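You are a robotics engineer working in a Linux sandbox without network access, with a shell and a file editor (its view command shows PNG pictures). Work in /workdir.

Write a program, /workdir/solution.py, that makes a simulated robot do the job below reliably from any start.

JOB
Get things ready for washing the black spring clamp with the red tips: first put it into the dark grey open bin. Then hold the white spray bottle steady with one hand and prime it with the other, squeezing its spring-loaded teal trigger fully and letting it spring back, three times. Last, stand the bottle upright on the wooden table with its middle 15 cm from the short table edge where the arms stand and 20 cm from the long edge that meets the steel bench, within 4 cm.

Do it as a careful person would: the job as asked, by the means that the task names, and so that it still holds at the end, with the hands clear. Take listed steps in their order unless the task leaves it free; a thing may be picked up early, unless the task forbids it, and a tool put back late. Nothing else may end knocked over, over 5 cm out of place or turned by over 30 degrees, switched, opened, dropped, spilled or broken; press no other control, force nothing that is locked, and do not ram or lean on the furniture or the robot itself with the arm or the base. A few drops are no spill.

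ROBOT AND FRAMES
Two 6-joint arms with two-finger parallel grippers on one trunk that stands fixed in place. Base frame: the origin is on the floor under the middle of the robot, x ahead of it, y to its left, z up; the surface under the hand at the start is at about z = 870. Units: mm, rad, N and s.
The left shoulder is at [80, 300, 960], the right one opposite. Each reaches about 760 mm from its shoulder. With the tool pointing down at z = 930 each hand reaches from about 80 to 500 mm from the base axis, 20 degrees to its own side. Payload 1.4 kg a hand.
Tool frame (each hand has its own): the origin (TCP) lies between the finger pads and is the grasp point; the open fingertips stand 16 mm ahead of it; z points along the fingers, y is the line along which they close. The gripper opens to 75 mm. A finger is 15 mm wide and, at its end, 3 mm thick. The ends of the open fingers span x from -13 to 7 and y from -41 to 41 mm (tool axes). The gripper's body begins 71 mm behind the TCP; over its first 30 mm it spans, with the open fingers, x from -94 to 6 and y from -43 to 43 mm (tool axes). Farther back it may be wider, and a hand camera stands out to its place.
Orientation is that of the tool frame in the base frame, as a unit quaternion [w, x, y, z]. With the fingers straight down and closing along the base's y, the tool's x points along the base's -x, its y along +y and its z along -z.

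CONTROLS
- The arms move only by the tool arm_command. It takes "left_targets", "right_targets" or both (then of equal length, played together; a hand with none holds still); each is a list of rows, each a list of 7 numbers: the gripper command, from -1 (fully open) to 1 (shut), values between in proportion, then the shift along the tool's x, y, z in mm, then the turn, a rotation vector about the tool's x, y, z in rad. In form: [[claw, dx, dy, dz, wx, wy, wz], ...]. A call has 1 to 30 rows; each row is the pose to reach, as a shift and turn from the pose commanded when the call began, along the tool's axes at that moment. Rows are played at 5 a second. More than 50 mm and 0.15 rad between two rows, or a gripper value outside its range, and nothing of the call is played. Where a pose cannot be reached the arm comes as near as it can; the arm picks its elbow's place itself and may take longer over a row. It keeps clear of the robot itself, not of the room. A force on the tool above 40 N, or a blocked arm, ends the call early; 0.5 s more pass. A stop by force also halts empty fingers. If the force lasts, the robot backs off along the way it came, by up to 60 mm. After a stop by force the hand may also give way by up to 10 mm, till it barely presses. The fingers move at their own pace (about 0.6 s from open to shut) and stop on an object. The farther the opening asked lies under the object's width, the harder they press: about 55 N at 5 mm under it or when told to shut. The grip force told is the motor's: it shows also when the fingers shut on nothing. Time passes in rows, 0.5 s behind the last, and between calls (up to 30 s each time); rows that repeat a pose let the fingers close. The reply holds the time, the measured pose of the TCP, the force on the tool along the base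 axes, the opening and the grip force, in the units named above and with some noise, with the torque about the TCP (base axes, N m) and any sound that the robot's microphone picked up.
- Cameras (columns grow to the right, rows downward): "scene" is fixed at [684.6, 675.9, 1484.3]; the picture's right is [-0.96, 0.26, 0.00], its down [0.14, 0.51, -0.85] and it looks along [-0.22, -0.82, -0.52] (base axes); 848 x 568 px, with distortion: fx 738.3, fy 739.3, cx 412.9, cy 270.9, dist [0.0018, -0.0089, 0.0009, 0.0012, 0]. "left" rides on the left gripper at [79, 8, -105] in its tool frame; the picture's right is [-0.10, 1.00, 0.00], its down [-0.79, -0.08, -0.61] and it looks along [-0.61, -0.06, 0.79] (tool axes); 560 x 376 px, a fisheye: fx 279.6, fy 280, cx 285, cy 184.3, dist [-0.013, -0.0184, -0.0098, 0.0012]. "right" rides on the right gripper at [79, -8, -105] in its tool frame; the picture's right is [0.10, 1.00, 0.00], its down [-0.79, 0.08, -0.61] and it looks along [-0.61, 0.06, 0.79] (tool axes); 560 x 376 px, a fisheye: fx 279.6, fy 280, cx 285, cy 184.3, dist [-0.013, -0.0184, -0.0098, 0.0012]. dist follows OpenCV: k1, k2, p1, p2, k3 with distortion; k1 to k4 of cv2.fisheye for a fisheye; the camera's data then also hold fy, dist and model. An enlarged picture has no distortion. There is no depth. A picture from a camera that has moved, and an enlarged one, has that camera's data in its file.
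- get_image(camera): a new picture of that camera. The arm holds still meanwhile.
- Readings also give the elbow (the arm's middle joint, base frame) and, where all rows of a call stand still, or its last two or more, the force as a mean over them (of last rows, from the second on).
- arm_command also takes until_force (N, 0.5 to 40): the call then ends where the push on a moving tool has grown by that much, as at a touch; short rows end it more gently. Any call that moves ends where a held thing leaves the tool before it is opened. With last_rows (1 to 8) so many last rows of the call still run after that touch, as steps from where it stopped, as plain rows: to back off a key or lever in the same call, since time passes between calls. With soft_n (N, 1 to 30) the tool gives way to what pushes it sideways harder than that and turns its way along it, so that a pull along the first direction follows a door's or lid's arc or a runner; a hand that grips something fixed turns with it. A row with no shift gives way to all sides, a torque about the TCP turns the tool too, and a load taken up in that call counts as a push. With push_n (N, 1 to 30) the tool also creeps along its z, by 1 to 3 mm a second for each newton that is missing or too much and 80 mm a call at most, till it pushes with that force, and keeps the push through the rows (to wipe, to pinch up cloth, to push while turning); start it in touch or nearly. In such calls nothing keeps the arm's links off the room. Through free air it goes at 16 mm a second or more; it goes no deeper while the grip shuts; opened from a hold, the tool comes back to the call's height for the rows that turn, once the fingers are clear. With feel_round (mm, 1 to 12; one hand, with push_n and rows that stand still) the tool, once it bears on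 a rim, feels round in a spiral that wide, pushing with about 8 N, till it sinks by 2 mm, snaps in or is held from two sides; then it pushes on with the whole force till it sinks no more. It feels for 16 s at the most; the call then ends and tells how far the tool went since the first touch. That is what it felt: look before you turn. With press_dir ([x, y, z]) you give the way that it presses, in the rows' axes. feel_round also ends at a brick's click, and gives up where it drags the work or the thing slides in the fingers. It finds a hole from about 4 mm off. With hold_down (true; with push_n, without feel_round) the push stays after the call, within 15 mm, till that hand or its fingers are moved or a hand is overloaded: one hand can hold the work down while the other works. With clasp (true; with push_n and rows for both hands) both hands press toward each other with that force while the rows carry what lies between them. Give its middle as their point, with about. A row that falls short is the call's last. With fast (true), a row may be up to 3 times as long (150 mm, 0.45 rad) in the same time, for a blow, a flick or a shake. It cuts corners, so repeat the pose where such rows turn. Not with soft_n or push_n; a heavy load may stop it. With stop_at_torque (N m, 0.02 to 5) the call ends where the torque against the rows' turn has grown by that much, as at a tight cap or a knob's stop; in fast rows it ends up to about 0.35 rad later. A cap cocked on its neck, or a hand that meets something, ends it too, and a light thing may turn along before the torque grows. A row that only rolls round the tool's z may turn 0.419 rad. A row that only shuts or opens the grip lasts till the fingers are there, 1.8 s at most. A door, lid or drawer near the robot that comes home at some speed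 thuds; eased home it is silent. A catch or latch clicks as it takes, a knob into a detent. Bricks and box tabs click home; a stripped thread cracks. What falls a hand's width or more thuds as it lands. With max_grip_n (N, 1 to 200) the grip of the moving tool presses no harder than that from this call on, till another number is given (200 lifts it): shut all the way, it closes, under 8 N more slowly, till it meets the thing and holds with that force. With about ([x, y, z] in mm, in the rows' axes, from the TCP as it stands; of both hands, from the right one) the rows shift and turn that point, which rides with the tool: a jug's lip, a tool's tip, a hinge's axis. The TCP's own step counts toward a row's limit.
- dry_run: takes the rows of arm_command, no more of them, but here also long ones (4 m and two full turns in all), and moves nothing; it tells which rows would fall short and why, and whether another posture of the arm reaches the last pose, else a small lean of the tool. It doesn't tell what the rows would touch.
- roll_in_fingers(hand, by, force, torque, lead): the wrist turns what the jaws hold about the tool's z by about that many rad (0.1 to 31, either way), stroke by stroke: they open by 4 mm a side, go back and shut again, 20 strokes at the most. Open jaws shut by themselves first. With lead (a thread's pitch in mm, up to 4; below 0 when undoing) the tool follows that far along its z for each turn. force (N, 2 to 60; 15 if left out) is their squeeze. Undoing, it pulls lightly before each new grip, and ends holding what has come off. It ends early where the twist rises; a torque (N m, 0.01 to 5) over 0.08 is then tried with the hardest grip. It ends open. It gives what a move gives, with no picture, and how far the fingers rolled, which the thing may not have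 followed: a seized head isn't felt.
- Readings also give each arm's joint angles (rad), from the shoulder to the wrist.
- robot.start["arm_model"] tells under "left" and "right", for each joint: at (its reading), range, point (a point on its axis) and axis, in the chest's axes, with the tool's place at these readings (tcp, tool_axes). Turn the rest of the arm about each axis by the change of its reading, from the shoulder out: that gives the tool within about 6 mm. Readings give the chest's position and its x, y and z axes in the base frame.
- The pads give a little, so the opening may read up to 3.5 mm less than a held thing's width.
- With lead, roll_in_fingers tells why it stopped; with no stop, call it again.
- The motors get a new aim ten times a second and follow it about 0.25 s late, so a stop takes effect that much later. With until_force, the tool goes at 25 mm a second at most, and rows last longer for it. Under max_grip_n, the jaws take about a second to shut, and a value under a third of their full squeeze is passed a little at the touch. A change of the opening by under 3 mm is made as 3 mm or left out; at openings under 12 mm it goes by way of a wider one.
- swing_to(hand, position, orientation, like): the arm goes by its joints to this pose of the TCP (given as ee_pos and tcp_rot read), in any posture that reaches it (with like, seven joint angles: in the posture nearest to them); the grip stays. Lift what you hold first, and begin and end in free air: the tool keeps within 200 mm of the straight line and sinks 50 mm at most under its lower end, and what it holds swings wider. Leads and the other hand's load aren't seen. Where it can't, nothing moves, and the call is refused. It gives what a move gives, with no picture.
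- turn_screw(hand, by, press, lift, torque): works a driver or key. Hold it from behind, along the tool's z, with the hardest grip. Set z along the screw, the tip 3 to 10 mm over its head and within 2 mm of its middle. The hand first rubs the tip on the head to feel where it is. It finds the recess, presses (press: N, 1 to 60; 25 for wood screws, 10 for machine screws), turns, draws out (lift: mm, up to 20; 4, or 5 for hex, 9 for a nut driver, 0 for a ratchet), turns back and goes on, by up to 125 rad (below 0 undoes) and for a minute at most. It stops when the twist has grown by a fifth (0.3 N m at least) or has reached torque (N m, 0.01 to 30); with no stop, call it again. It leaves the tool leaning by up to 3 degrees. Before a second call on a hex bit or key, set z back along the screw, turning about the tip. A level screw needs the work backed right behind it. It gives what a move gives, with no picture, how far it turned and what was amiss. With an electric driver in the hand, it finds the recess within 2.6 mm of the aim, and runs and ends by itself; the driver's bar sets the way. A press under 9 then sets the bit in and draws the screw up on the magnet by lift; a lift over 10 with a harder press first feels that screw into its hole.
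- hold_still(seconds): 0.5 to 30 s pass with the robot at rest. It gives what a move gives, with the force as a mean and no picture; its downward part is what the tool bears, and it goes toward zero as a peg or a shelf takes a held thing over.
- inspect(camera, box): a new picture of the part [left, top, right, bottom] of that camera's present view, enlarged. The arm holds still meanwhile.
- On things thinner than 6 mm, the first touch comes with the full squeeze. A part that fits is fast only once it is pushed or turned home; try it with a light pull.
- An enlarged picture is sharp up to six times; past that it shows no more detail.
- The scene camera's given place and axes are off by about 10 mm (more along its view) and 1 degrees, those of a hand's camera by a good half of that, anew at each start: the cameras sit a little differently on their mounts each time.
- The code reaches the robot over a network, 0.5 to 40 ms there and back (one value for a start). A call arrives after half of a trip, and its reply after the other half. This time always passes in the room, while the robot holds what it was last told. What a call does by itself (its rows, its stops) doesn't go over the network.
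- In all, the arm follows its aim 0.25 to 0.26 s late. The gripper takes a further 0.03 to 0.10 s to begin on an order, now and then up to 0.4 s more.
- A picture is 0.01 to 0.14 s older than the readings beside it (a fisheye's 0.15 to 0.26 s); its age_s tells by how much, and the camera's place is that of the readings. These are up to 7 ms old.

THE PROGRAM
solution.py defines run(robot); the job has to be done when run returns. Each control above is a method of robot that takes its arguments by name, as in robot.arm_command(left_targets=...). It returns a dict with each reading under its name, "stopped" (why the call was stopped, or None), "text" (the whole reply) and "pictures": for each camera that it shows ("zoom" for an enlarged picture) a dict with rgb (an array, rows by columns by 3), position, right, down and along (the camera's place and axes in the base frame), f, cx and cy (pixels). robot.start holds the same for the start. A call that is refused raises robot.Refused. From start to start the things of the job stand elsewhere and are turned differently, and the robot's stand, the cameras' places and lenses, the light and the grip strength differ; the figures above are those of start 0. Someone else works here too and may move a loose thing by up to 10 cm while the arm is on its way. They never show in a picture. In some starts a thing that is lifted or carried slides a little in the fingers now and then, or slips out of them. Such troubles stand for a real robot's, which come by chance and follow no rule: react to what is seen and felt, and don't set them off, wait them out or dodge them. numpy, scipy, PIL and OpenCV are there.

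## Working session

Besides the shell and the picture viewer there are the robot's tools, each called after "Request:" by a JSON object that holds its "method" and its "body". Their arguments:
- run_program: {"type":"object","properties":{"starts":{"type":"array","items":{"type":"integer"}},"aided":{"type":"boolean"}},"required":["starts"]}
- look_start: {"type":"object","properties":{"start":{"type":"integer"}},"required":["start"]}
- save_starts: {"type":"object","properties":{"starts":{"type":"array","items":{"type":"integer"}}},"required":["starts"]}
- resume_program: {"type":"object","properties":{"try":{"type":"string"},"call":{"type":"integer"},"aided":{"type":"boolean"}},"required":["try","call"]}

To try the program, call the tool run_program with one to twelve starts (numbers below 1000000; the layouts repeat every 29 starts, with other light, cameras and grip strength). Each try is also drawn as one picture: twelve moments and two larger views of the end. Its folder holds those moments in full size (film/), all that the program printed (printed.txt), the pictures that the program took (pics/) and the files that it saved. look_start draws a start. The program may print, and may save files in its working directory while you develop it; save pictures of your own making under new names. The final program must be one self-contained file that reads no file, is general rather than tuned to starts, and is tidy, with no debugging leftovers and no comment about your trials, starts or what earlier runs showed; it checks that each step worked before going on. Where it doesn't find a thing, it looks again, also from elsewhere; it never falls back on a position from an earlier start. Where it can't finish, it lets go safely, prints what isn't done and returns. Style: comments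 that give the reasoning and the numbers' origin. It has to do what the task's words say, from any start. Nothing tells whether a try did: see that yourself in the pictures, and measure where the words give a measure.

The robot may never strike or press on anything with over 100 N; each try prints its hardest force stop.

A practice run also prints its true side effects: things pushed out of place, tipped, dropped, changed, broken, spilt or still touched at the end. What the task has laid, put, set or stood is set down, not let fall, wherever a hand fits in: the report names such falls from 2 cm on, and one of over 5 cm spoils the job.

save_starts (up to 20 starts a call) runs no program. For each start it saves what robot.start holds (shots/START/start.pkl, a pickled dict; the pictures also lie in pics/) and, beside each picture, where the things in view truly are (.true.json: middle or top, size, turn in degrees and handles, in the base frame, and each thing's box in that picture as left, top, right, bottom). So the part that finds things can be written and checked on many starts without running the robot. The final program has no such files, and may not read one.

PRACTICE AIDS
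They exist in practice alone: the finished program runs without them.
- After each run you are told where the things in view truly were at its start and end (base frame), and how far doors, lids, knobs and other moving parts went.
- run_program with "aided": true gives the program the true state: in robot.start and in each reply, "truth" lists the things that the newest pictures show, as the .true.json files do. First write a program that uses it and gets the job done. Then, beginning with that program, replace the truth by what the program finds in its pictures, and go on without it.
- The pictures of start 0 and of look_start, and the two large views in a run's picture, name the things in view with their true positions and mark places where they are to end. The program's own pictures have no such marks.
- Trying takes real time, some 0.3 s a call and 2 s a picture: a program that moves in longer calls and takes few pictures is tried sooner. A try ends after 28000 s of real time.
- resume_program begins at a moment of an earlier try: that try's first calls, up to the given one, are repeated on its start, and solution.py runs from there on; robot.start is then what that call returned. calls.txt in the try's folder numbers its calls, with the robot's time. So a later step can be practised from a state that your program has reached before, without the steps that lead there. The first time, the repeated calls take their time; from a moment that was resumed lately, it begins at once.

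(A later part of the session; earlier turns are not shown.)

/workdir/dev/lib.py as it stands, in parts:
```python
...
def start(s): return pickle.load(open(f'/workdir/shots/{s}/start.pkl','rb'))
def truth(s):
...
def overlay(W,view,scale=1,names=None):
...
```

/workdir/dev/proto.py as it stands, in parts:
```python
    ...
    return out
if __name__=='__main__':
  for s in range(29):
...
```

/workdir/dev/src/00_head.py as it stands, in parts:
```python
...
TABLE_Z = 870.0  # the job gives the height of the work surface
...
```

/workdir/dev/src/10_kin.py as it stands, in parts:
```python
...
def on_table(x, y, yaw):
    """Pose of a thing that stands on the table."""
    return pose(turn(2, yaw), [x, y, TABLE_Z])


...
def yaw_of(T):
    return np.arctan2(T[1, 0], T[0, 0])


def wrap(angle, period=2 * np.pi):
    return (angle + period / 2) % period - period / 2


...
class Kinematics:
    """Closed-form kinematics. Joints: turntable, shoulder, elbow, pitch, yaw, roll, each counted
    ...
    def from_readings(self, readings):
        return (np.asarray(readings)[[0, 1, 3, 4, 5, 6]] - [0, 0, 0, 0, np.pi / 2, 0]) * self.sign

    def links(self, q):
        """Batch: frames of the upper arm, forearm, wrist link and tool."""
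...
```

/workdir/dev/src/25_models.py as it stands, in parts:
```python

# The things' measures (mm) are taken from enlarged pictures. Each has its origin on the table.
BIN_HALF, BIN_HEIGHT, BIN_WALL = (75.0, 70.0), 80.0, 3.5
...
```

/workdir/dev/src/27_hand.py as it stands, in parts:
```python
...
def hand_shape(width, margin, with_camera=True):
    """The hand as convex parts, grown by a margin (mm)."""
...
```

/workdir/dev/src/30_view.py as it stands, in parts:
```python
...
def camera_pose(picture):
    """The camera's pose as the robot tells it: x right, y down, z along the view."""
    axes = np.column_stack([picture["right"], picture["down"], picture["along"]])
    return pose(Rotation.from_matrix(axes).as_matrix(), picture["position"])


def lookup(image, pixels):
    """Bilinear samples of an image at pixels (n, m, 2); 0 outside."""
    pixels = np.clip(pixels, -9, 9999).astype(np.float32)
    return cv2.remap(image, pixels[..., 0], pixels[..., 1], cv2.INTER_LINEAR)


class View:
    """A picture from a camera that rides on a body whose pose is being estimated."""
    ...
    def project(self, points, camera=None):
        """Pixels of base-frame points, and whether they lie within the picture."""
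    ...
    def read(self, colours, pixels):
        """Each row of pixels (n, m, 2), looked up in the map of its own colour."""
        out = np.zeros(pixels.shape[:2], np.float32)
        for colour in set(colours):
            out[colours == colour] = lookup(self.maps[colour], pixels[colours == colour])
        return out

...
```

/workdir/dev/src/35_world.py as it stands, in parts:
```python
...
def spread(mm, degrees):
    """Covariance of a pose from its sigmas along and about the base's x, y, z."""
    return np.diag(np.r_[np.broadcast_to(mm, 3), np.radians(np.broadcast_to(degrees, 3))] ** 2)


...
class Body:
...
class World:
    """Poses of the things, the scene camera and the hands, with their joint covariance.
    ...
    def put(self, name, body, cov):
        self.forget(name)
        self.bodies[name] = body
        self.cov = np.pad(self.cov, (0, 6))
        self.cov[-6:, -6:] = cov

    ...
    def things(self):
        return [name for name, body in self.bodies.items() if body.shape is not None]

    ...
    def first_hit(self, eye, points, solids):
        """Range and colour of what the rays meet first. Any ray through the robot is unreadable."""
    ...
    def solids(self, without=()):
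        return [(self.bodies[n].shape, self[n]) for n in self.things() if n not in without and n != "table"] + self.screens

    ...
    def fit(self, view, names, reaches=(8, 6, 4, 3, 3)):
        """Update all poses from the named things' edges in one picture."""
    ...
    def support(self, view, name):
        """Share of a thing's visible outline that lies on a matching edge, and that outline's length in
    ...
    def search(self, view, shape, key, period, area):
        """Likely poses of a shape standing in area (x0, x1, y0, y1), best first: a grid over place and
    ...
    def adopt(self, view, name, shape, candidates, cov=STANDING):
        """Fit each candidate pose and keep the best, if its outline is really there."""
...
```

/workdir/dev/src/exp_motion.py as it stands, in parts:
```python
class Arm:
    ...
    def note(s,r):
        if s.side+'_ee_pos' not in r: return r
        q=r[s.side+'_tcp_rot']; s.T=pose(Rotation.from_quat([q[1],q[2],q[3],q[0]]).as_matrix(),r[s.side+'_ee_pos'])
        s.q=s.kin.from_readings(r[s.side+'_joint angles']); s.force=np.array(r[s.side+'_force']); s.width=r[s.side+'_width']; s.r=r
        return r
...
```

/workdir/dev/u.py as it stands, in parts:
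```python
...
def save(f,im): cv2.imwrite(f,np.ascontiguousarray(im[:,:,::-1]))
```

View /tmp/m.png

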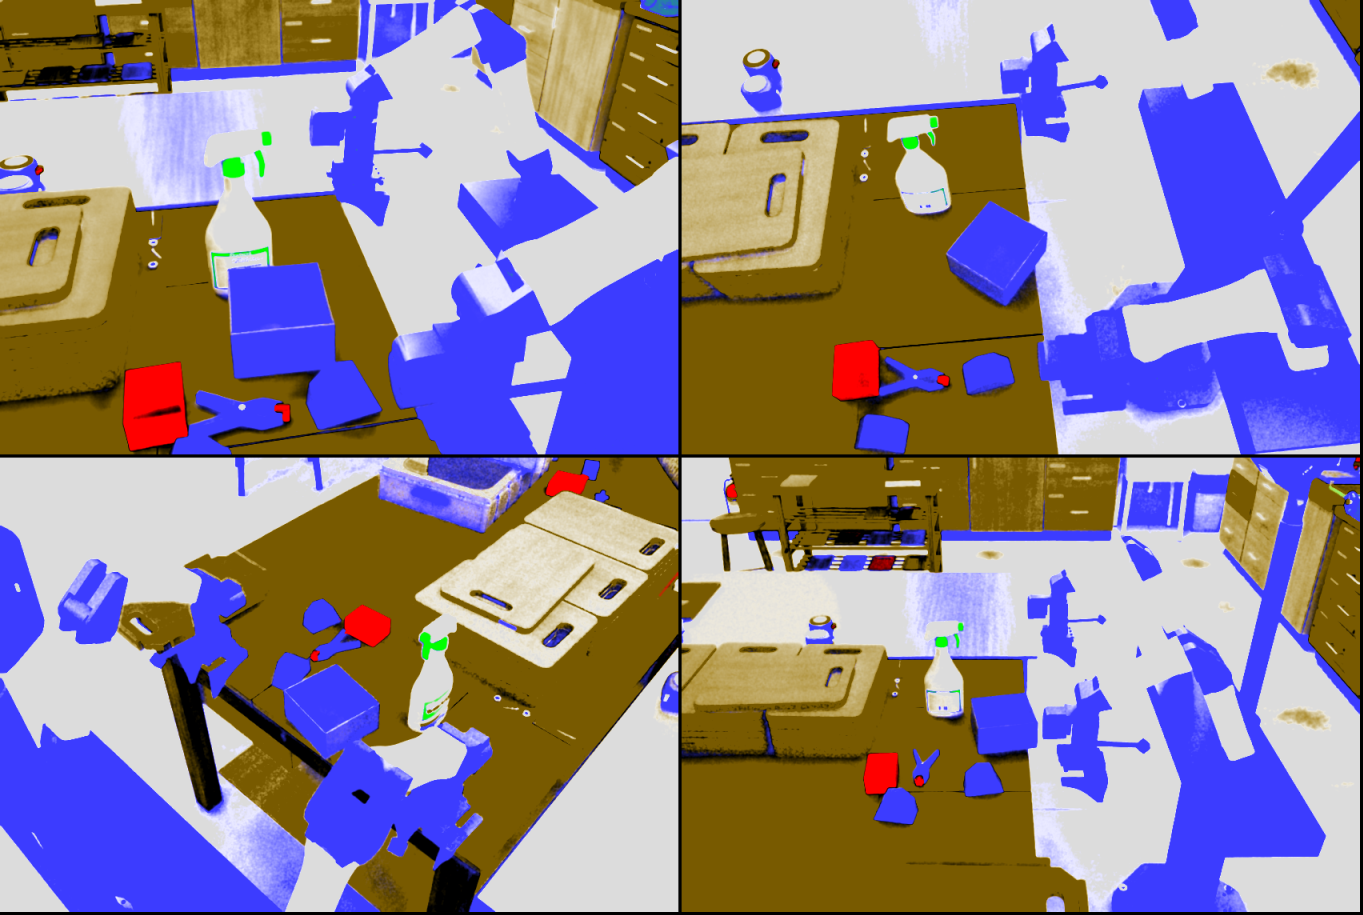

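```bash
cd /workdir; cat >> dev/src/35_world.py <<'E'
    def search_table(self, view):
        """Likely poses of the table's corner. The robot stands square to the table within a few degrees,
        so each edge is a drop in the share of wood along one base axis."""
        xs, ys = np.arange(300.0, 860, 4), np.arange(-640.0, 400, 4)
        grid = box(xs, ys, [TABLE_Z])
        pixels, seen = view.project(grid)
        seen &= np.isinf(self.first_hit(view.eye, grid, self.solids())[0])
        wood = (lookup(view.maps["wood"], pixels.reshape(len(xs), len(ys), 2)) * seen.reshape(len(xs), -1))
        seen = seen.reshape(wood.shape)

        def edge(places, share, count):
            known = count > 8
            share = np.interp(places, places[known], share[known] / count[known]) if known.any() else share
            i = np.arange(5, len(places) - 30)
            rise = [share[k:k + 5].mean() + share[k:k + 30].mean() - 2 * share[k - 5:k].mean() for k in i]
            return places[i[np.argmax(rise)]] - 2

        x = edge(xs, wood[:, ys > -280].sum(1), seen[:, ys > -280].sum(1))
        strip = (xs > x + 20) & (xs < x + 340)
        y = edge(ys, wood[strip].sum(0), seen[strip].sum(0))
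        return [on_table(x, y, 0.0)]


# How each thing is looked for: shape, a telltale point with its colour, and its turn of symmetry.
# In this order the big and plain things come first and explain what they hide of the others.
THINGS = {"bottle": (BOTTLE, ((0, 0, 216), "teal"), 2 * np.pi),
          "bin": (BIN, ((0, 0, 40), "dark"), np.pi),
          "tub": (TUB, ((0, 0, 25), "red"), np.pi),
          "block1": (BLOCK, ((0, 0, 30), "dark"), np.pi),
          "block2": (BLOCK, ((0, 0, 30), "dark"), np.pi),
          "clamp": (CLAMP, ((0, 53, 14), "red"), 2 * np.pi)}
WORK_AREA = (440, 920, -480, 480)  # all that the arms can get near

E
cat > dev/t_scene.py <<'E'
exec(open('/workdir/dev/lib.py').read())
def screens(st):
    out=[]
    for side in('left','right'):
        K=Kinematics(st,side);F=K.links(K.from_readings(st[side+'_joint angles']))
        out+=list(zip(LINKS,F[:3]))+[(hand_shape(75,12),F[3])]
    return out
def scene_world(p,scr):
    W=World();W.screens=scr;cam=Body(camera_pose(p));W.put('scene',cam,spread(10,1));v=View(p,cam,np.eye(4))
    for n,(sh,key,per) in THINGS.items():
        W.adopt(v,n,sh,W.search(v,sh,key,per,WORK_AREA))
    W.adopt(v,'table',TABLE,W.search_table(v),spread((15,15,.2),(.1,.1,1.5)))
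    W.fit(v,W.things(),(4,3,3))
    return W,v
def compare(W,v,tr):
    if 'block1' in W and (np.linalg.norm(W['block1'][:2,3]-tr['block1'][:2,3])>80):
        tr=dict(tr);tr['block1'],tr['block2']=tr['block2'],tr['block1']
    ref=np.median([W[n][:2,3]-tr[n][:2,3] for n in W.things()],0);o=f'off {ref.round()} '
    for n in list(THINGS)+['table']:
        if n not in W: o+=f'| {n[:2]} MISSING ';continue
        d=W[n][:2,3]-tr[n][:2,3]-ref;a=np.degrees(wrap(yaw_of(W[n])-yaw_of(tr[n]),THINGS[n][2] if n in THINGS else 6.3))
        s,c=W.support(v,n)
        o+=f'| {n[:2]} {d[0]:.0f},{d[1]:.0f},{a:.0f} {s*100:.0f}% '
    return o
if __name__=='__main__':
  for s in map(int,sys.argv[1:]):
    st=start(s);t=time.time();W,v=scene_world(st['pictures']['scene'],screens(st))
    print(s,compare(W,v,truth(s)),'%.1fs'%(time.time()-t),flush=True)
    save(f'/tmp/ov{s}.png',overlay(W,v,2))
E
export OMP_NUM_THREADS=1; (python3 dev/t_scene.py $(seq 0 19) > /tmp/o1 2>&1 & python3 dev/t_scene.py $(seq 20 39) > /tmp/o2 2>&1; wait); cat /tmp/o1 /tmp/o2
```

```text
0 off [-10.   7.] | bo -1,-8,-1 83% | bi -1,0,-0 87% | tu 3,1,-0 86% | bl 1,1,-0 50% | bl -189,-83,21 93% | cl 1,-0,0 93% | ta MISSING  7.2s
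1 off [ -4. -16.] | bo -0,-11,0 73% | bi 0,-0,0 87% | tu 2,0,1 91% | bl -0,1,1 69% | bl MISSING | cl 0,2,-0 80% | ta MISSING  7.3s
Traceback (most recent call last):
  File "/workdir/dev/t_scene.py", line 28, in <module>
    print(s,compare(W,v,truth(s)),'%.1fs'%(time.time()-t),flush=True)
            ~~~~~~~^^^^^^^^^^^^^^
  File "/workdir/dev/t_scene.py", line 18, in compare
    ref=np.median([W[n][:2,3]-tr[n][:2,3] for n in W.things()],0);o=f'off {ref.round()} '
                              ~~^^^
KeyError: 'tub'
Traceback (most recent call last):
  File "/workdir/dev/t_scene.py", line 28, in <module>
    print(s,compare(W,v,truth(s)),'%.1fs'%(time.time()-t),flush=True)
            ~~~~~~~^^^^^^^^^^^^^^
  File "/workdir/dev/t_scene.py", line 18, in compare
    ref=np.median([W[n][:2,3]-tr[n][:2,3] for n in W.things()],0);o=f'off {ref.round()} '
                              ~~^^^
KeyError: 'tub'
```

```bash
cd /workdir; ls -la . dev dev/src; wc -l dev/src/*.py
```

```text
.:
total 44
drwxr-xr-x  7 agent agent 4096 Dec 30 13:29 .
drwxr-xr-x 22 root  root  4096 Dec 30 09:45 ..
drwxr-xr-x  3 agent agent 4096 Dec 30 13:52 dev
drwxr-xr-x  2 agent agent 4096 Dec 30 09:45 pics
drwxr-xr-x 11 agent agent 4096 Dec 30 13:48 runs
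drwxr-xr-x 42 agent agent 4096 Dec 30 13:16 shots
-rw-r--r--  1 agent agent 9141 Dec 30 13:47 solution.py
drwxr-xr-x  3 agent agent 4096 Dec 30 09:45 start0

dev:
total 36
drwxr-xr-x 3 agent agent 4096 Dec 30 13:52 .
drwxr-xr-x 7 agent agent 4096 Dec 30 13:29 ..
-rw-r--r-- 1 agent agent  950 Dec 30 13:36 handviews.py
-rw-r--r-- 1 agent agent 1624 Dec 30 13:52 lib.py
-rw-r--r-- 1 agent agent  457 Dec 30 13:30 mont.py
-rw-r--r-- 1 agent agent 3233 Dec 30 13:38 proto.py
drwxr-xr-x 2 agent agent 4096 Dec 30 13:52 src
-rw-r--r-- 1 agent agent 1465 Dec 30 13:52 t_scene.py
-rw-r--r-- 1 agent agent 2443 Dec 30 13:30 u.py

dev/src:
total 64
drwxr-xr-x 2 agent agent  4096 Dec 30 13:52 .
drwxr-xr-x 3 agent agent  4096 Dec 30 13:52 ..
-rw-r--r-- 1 agent agent   299 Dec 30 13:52 00_head.py
-rw-r--r-- 1 agent agent  5918 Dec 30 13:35 10_kin.py
-rw-r--r-- 1 agent agent  4461 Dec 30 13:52 20_shapes.py
-rw-r--r-- 1 agent agent  1969 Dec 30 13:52 25_models.py
-rw-r--r-- 1 agent agent  1683 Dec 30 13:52 27_hand.py
-rw-r--r-- 1 agent agent  5507 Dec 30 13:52 30_view.py
-rw-r--r-- 1 agent agent 12747 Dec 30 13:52 35_world.py
-rw-r--r-- 1 agent agent  1954 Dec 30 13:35 exp_motion.py
   12 dev/src/00_head.py
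  145 dev/src/10_kin.py
   91 dev/src/20_shapes.py
   31 dev/src/25_models.py
   31 dev/src/27_hand.py
  108 dev/src/30_view.py
  242 dev/src/35_world.py
   37 dev/src/exp_motion.py
  697 total
```

```bash
cd /workdir; cat dev/src/00_head.py dev/src/10_kin.py dev/src/20_shapes.py dev/src/25_models.py dev/src/27_hand.py
```

```text
import cv2
import numpy as np
from scipy.spatial import ConvexHull
from scipy.spatial.transform import Rotation

UP = np.array([0.0, 0.0, 1.0])
TABLE_Z = 870.0  # the job gives the height of the work surface


class Failed(Exception):
    """A step did not work and trying again has not helped."""


# ---------------------------------------------------------------- poses
# A pose is a 4x4 matrix; functions marked "batch" take any leading dimensions.

def pose(rotation, position):
    """Batch: poses from rotation matrices and positions."""
    rotation, position = np.asarray(rotation, float), np.asarray(position, float)
    out = np.zeros(np.broadcast_shapes(rotation.shape[:-2], position.shape[:-1]) + (4, 4))
    out[..., :3, :3], out[..., :3, 3], out[..., 3, 3] = rotation, position, 1.0
    return out


def turn(axis, angle):
    """Batch: rotation matrices about x, y or z (axis 0, 1, 2)."""
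    angle = np.asarray(angle, float)
    i, j = (axis + 1) % 3, (axis + 2) % 3
    out = np.zeros(angle.shape + (3, 3))
    out[..., axis, axis] = 1.0
    out[..., i, i] = out[..., j, j] = np.cos(angle)
    out[..., j, i], out[..., i, j] = np.sin(angle), -np.sin(angle)
    return out


def shift(x=0.0, y=0.0, z=0.0):
    return pose(np.eye(3), [x, y, z])


def on_table(x, y, yaw):
    """Pose of a thing that stands on the table."""
    return pose(turn(2, yaw), [x, y, TABLE_Z])


def inverse(T):
    back = np.swapaxes(T[..., :3, :3], -1, -2)
    return pose(back, -(back @ T[..., :3, 3:])[..., 0])


def apply(T, points):
    """Batch in T: points (n, 3) given in the frame T, expressed in its parent."""
    points = np.asarray(points, float)
    if points.ndim == 1:
        return T[..., :3, :3] @ points + T[..., :3, 3]
    return points @ np.swapaxes(T[..., :3, :3], -1, -2) + T[..., None, :3, 3]


def rotvec(R):
    return Rotation.from_matrix(R).as_rotvec()


def from_rotvec(v):
    return Rotation.from_rotvec(v).as_matrix()


def yaw_of(T):
    return np.arctan2(T[1, 0], T[0, 0])


def wrap(angle, period=2 * np.pi):
    return (angle + period / 2) % period - period / 2


def gap(A, B):
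    """Distance (mm) and angle (rad) between two poses."""
    return (np.linalg.norm(A[:3, 3] - B[:3, 3]), np.linalg.norm(rotvec(A[:3, :3].T @ B[:3, :3])))


def blend(A, B, share):
    """Poses part of the way from A to B, on a straight line."""
    share = np.asarray(share, float)[..., None]
    R = A[:3, :3] @ from_rotvec(share * rotvec(A[:3, :3].T @ B[:3, :3]))
    return pose(R, A[:3, 3] + share * (B[:3, 3] - A[:3, 3]))


def aimed(heading, dip, roll=0.0):
    """Batch: tool orientation whose fingers point along a compass heading, dipped below the
    horizontal. With roll 0 the jaws close horizontally and the camera hangs underneath."""
    return turn(2, heading) @ turn(1, np.pi / 2 + np.asarray(dip, float)) @ turn(2, roll)


# ---------------------------------------------------------------- arm kinematics
# Link lengths: robot.start["arm_model"] turned back to zero readings. The arm is a turntable, three
# parallel pitch joints, and a yaw and a roll joint whose axes meet in the wrist point.
UPPER_ARM = 264.0
FOREARM = np.hypot(60.0, 245.0)
FOREARM_KINK = np.arctan2(60.0, 245.0)  # elbow reading at which the arm is straight
WRIST_LINK = 74.0
WRIST_IN_TOOL = np.array([-44.0, 0.0, -166.3])
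SHOULDER_AHEAD = 20.0


class Kinematics:
    """Closed-form kinematics. Joints: turntable, shoulder, elbow, pitch, yaw, roll, each counted
    positive about the base's +z, +y, +y, +y, +x, +z when the arm points straight up."""

    def __init__(self, start, side):
        model = start["arm_model"][side]
        self.root = np.array(model["point"][0]) * [1, 1, 0] + start["chest position"]
        mirror = np.sign(model["axis"][0][2])
        self.sign = np.array([mirror, 1, 1, 1, mirror, mirror])
        ends = np.array([self.from_readings(r) for r in np.array(model["range"]).T])
        self.low, self.high = ends.min(0), ends.max(0)
        self.low[2] = FOREARM_KINK

    def from_readings(self, readings):
        return (np.asarray(readings)[[0, 1, 3, 4, 5, 6]] - [0, 0, 0, 0, np.pi / 2, 0]) * self.sign

    def links(self, q):
        """Batch: frames of the upper arm, forearm, wrist link and tool."""
        plane = turn(2, q[..., 0])
        shoulder = self.root + SHOULDER_AHEAD * plane[..., 0]
        upper = plane @ turn(1, q[..., 1])
        elbow = shoulder + UPPER_ARM * upper[..., 2]
        fore = upper @ turn(1, q[..., 2] - FOREARM_KINK)
        pitch = elbow + FOREARM * fore[..., 2]
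        link = fore @ turn(1, q[..., 3] + FOREARM_KINK)
        wrist = pitch + WRIST_LINK * link[..., 2]
        tool = link @ turn(0, q[..., 4]) @ turn(2, q[..., 5])
        return (pose(upper, shoulder), pose(fore, elbow), pose(link, wrist),
                pose(tool, wrist - tool @ WRIST_IN_TOOL))

    def forward(self, q):
        return self.links(np.asarray(q, float))[3]

    def solve(self, T):
        """Batch: elbow-up joints for tool poses, and the room left (mm) to full stretch or to the
        nearest joint stop, where one degree counts as 2 mm. Negative room: out of reach."""
        R = T[..., :3, :3]
        w = apply(T, WRIST_IN_TOOL) - self.root
        base = np.arctan2(w[..., 1], w[..., 0])
        M = turn(2, -base) @ R
        pitch = np.arctan2(M[..., 0, 2], M[..., 2, 2])
        pitch = np.where(pitch < -1.0, pitch + 2 * np.pi, pitch)
        yaw = -np.arcsin(np.clip(M[..., 1, 2], -1, 1))
        roll = np.arctan2(M[..., 1, 0], M[..., 1, 1])
        r = np.hypot(w[..., 0], w[..., 1]) - SHOULDER_AHEAD - WRIST_LINK * np.sin(pitch)
        h = w[..., 2] - WRIST_LINK * np.cos(pitch)
        span = np.hypot(r, h)
        bend = np.arccos(np.clip((span ** 2 - UPPER_ARM ** 2 - FOREARM ** 2) / (2 * UPPER_ARM * FOREARM), -1, 1))
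        lift = np.arctan2(r, h) - np.arctan2(FOREARM * np.sin(bend), UPPER_ARM + FOREARM * np.cos(bend))
        elbow = bend + FOREARM_KINK
        q = np.stack([base, lift, elbow, pitch - lift - elbow, yaw, roll], -1)
        stops = np.minimum(q - self.low, self.high - q)
        stops[..., 2] = self.high[2] - elbow
        return q, np.minimum(UPPER_ARM + FOREARM - span, 2 * np.degrees(stops.min(-1)))


# ---------------------------------------------------------------- shapes

class Shape:
    """A union of convex parts, each given as (colour, corner points)."""

    def __init__(self, parts):
        self.colours = np.array([colour for colour, _ in parts])
        self.corners = [np.asarray(points, float) for _, points in parts]
        planes, edges, owners = [], [], []
        for index, points in enumerate(self.corners):
            hull = ConvexHull(points)
            faces = hull.equations
            planes.append(np.unique(faces.round(5), axis=0))
            for i, (triangle, neighbours) in enumerate(zip(hull.simplices, hull.neighbors)):
                for k, j in enumerate(neighbours):
                    if i < j and faces[i, :3] @ faces[j, :3] < 0.99999:
                        edges.append(np.r_[points[np.delete(triangle, k)].ravel(), faces[i], faces[j]])
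                        owners.append(index)
        self.first = np.cumsum([0] + [len(p) for p in planes[:-1]])
        self.planes, self.edges, self.owners = np.vstack(planes), np.array(edges), np.array(owners)
        points = np.vstack(self.corners)
        self.middle = (points.min(0) + points.max(0)) / 2
        self.radius = np.linalg.norm(points - self.middle, axis=1).max()

    def outline(self, T, eye, spacing):
        """Points on each part's silhouette as seen from eye, their outward normals and colours."""
        e = apply(inverse(T), eye)
        rim = (self.edges[:, 6:10] @ np.r_[e, 1] > 0) != (self.edges[:, 10:] @ np.r_[e, 1] > 0)
        edges = self.edges[rim]
        a, b = edges[:, :3], edges[:, 3:6]
        normals = np.cross(b - a, (a - e) / np.linalg.norm(a - e, axis=1, keepdims=True))
        lengths = np.linalg.norm(normals, axis=1) + 1e-9
        normals *= (np.sign(np.sum(normals * (edges[:, 6:9] + edges[:, 10:13]), 1)) / lengths)[:, None]
        ends = np.cumsum(lengths)
        at = np.arange(spacing / 2, lengths.sum(), spacing)
        i = np.searchsorted(ends, at)
        points = b[i] - (b - a)[i] * ((ends[i] - at) / lengths[i])[:, None]
        return apply(T, points), normals[i] @ T[:3, :3].T, self.colours[self.owners[rim][i]]

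    def cast(self, T, eye, points):
        """First hit of the rays from eye through points: range (1 at the point, inf for a miss), colour."""
        back = inverse(T)
        e = apply(back, eye)
        slope = (apply(back, points) - e) @ self.planes[:, :3].T
        slope[slope == 0] = 1e-12
        t = -(self.planes @ np.r_[e, 1]) / slope
        enter = np.maximum.reduceat(np.where(slope < 0, t, -np.inf), self.first, axis=1)
        leave = np.minimum.reduceat(np.where(slope > 0, t, np.inf), self.first, axis=1)
        hits = np.where((enter < leave) & (enter > 0), enter, np.inf)
        return hits.min(1), self.colours[hits.argmin(1)]

    def distance(self, T, points, cap):
        """Lower bound of the signed distance from points (..., 3) to the shape, at most cap."""
        out = np.full(points.shape[:-1], float(cap))
        near = np.sum((points - apply(T, self.middle)) ** 2, -1) < (self.radius + cap) ** 2
        if near.any():
            heights = apply(inverse(T), points[near]) @ self.planes[:, :3].T + self.planes[:, 3]
            out[near] = np.minimum(np.maximum.reduceat(heights, self.first, axis=1).min(1), cap)
        return out


def box(xs, ys, zs):
    return np.array([(x, y, z) for x in xs for y in ys for z in zs], float)


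def plate(outline_xy, zs):
    return np.array([(x, y, z) for x, y in outline_xy for z in zs], float)


def slab(outline_xz, half_width):
    return np.array([(x, y, z) for x, z in outline_xz for y in (-half_width, half_width)], float)


def loft(rings, sides=16):
    """Rounded sections (z, half length, half width, superellipse exponent)."""
    angle = (np.arange(sides) + 0.5) * 2 * np.pi / sides
    c, s = np.cos(angle), np.sin(angle)
    return np.vstack([np.c_[a * np.sign(c) * abs(c) ** (2 / n), b * np.sign(s) * abs(s) ** (2 / n),
                            np.full(sides, z)] for z, a, b, n in rings])


def cylinder(radius, z0, z1):
    return loft([(z0, radius, radius, 2), (z1, radius, radius, 2)])


def open_box(colour, a, b, height, wall):
    walls = [box((s * a, s * (a - wall)), (-b, b), (0, height)) for s in (-1, 1)]
    walls += [box((-a, a), (s * b, s * (b - wall)), (0, height)) for s in (-1, 1)]
    return Shape([(colour, points) for points in walls + [box((-a, a), (-b, b), (0, wall))]])


# The things' measures (mm) are taken from enlarged pictures. Each has its origin on the table.
BIN_HALF, BIN_HEIGHT, BIN_WALL = (75.0, 70.0), 80.0, 3.5
BIN = open_box("dark", *BIN_HALF, BIN_HEIGHT, BIN_WALL)
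TUB = open_box("red", 35.0, 45.0, 50.0, 2.5)
BLOCK = Shape([("dark", slab([(s * x, z) for s in (-1, 1) for x, z in ((45, 0), (36, 40), (12, 60))], 25.0))])

# The clamp's y runs from the handles through the pivot (origin) to the red tips.
CLAMP = Shape([(colour, plate([(s * x, y) for x, y in outline], zs)) for s in (-1, 1) for colour, outline, zs in (
    ("dark", ((33.5, -58), (25, -61), (0, -4), (0, 1), (12, 1)), (1, 17)),
    ("dark", ((12, 1), (0, 1), (2, 4), (12, 28), (20, 26)), (1, 17)),
    ("dark", ((20, 26), (12, 28), (5, 44), (5, 53), (13, 50)), (1, 17)),
    ("red", ((0.7, 45), (7, 45), (8, 58), (6.5, 61), (0.7, 61)), (0, 18)))])

# The bottle's z is the neck's axis and its x points the way it sprays.
COLLAR_RADIUS, TRIGGER_FRONT, HEAD_HALF_WIDTH = 16.3, 47.0, 12.0
BOTTLE = Shape([
    ("white", loft([(0, 48, 25, 3), (7, 53.5, 29, 3), (100, 53.5, 29, 3), (120, 47, 27, 2.8), (180, 14.5, 14.5, 2)], 20)),
    ("white", cylinder(13.8, 178, 207)),
    ("teal", cylinder(COLLAR_RADIUS + 0.2, 206.5, 225.5)),
    ("teal", cylinder(11, 225, 238)),
    ("white", slab([(-30, 237), (12, 238), (45, 249), (45, 266), (41, 270), (-22, 267), (-31, 260)], HEAD_HALF_WIDTH)),
    ("white", slab([(-39.5, 230), (-34, 225.5), (-17, 237), (-22, 262), (-32, 259)], HEAD_HALF_WIDTH)),
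    ("teal", box((45, 58.5), (-7.5, 7.5), (252, 267))),
    ("teal", slab([(32, 244), (41, 246), (TRIGGER_FRONT, 219), (39.5, 221)], 7)),
    ("teal", slab([(TRIGGER_FRONT, 219), (39.5, 221), (39, 200), (44.5, 200)], 7))])

# The corner of the table top that the goal is measured from: x away from the short edge, y away
# from the edge at the steel bench. Only those two edges belong to the real outline.
TABLE = Shape([("wood", box((0, 3000), (0, 3000), (-18, 0)))])


# ---------------------------------------------------------------- the robot's own shape
# Tool frame; from the job's figures and from pictures of the hand.
FULL_OPENING = 75.0
# Corners (x, z, thickness) of one finger: a wedge with a straight edge on the camera's side.
FINGER = np.array([(7, 16, 3), (-5, 16, 3), (7, 0, 6), (-22, 0, 4), (7, -20, 15), (-42, -20, 6),
                   (7, -43, 31), (-62, -33, 8), (-44, -43, 31), (-94, -44, 18),
                   (7, -58, 31), (-94, -58, 31)], float)
PALM = box((-94, 7), (-43, 43), (-80, -56))
MOTORS = cylinder(30, -195, -78) + [-44, 0, 0]


def finger_corners(width, side, rows=slice(None)):
    return np.array([(x, side * (width / 2 + t), z) for x, z, thick in FINGER[rows] for t in (0, thick)])


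def hand_shape(width, margin, with_camera=True):
    """The hand as convex parts, grown by a margin (mm)."""
    parts = [finger_corners(width, side, rows) for side in (-1, 1) for rows in (slice(0, 6), slice(4, 9), slice(6, 12))]
    parts += [PALM, MOTORS, box((-94, -70), (-16, 16), (-108, -78))]
    if with_camera:
        parts += [box((-20, 80), (-10, 10), (-121, -109)), box((68, 104), (-20, 20), (-132, -97))]
    grow = box(*[(-margin, margin)] * 3)
    return Shape([("robot", (points[:, None] + grow).reshape(-1, 3)) for points in parts])


# Upper arm, forearm and wrist link in the frames of Kinematics.links, with about 10 mm to spare.
LINKS = (Shape([("robot", box((-50, 50), (-50, 50), (-70, UPPER_ARM + 50)))]),
         Shape([("robot", box((-95, 50), (-55, 55), (-45, 110))), ("robot", box((-70, 42), (-45, 45), (110, FOREARM + 40)))]),
         Shape([("robot", box((-104, 42), (-45, 45), (-85, 45)))]))
```

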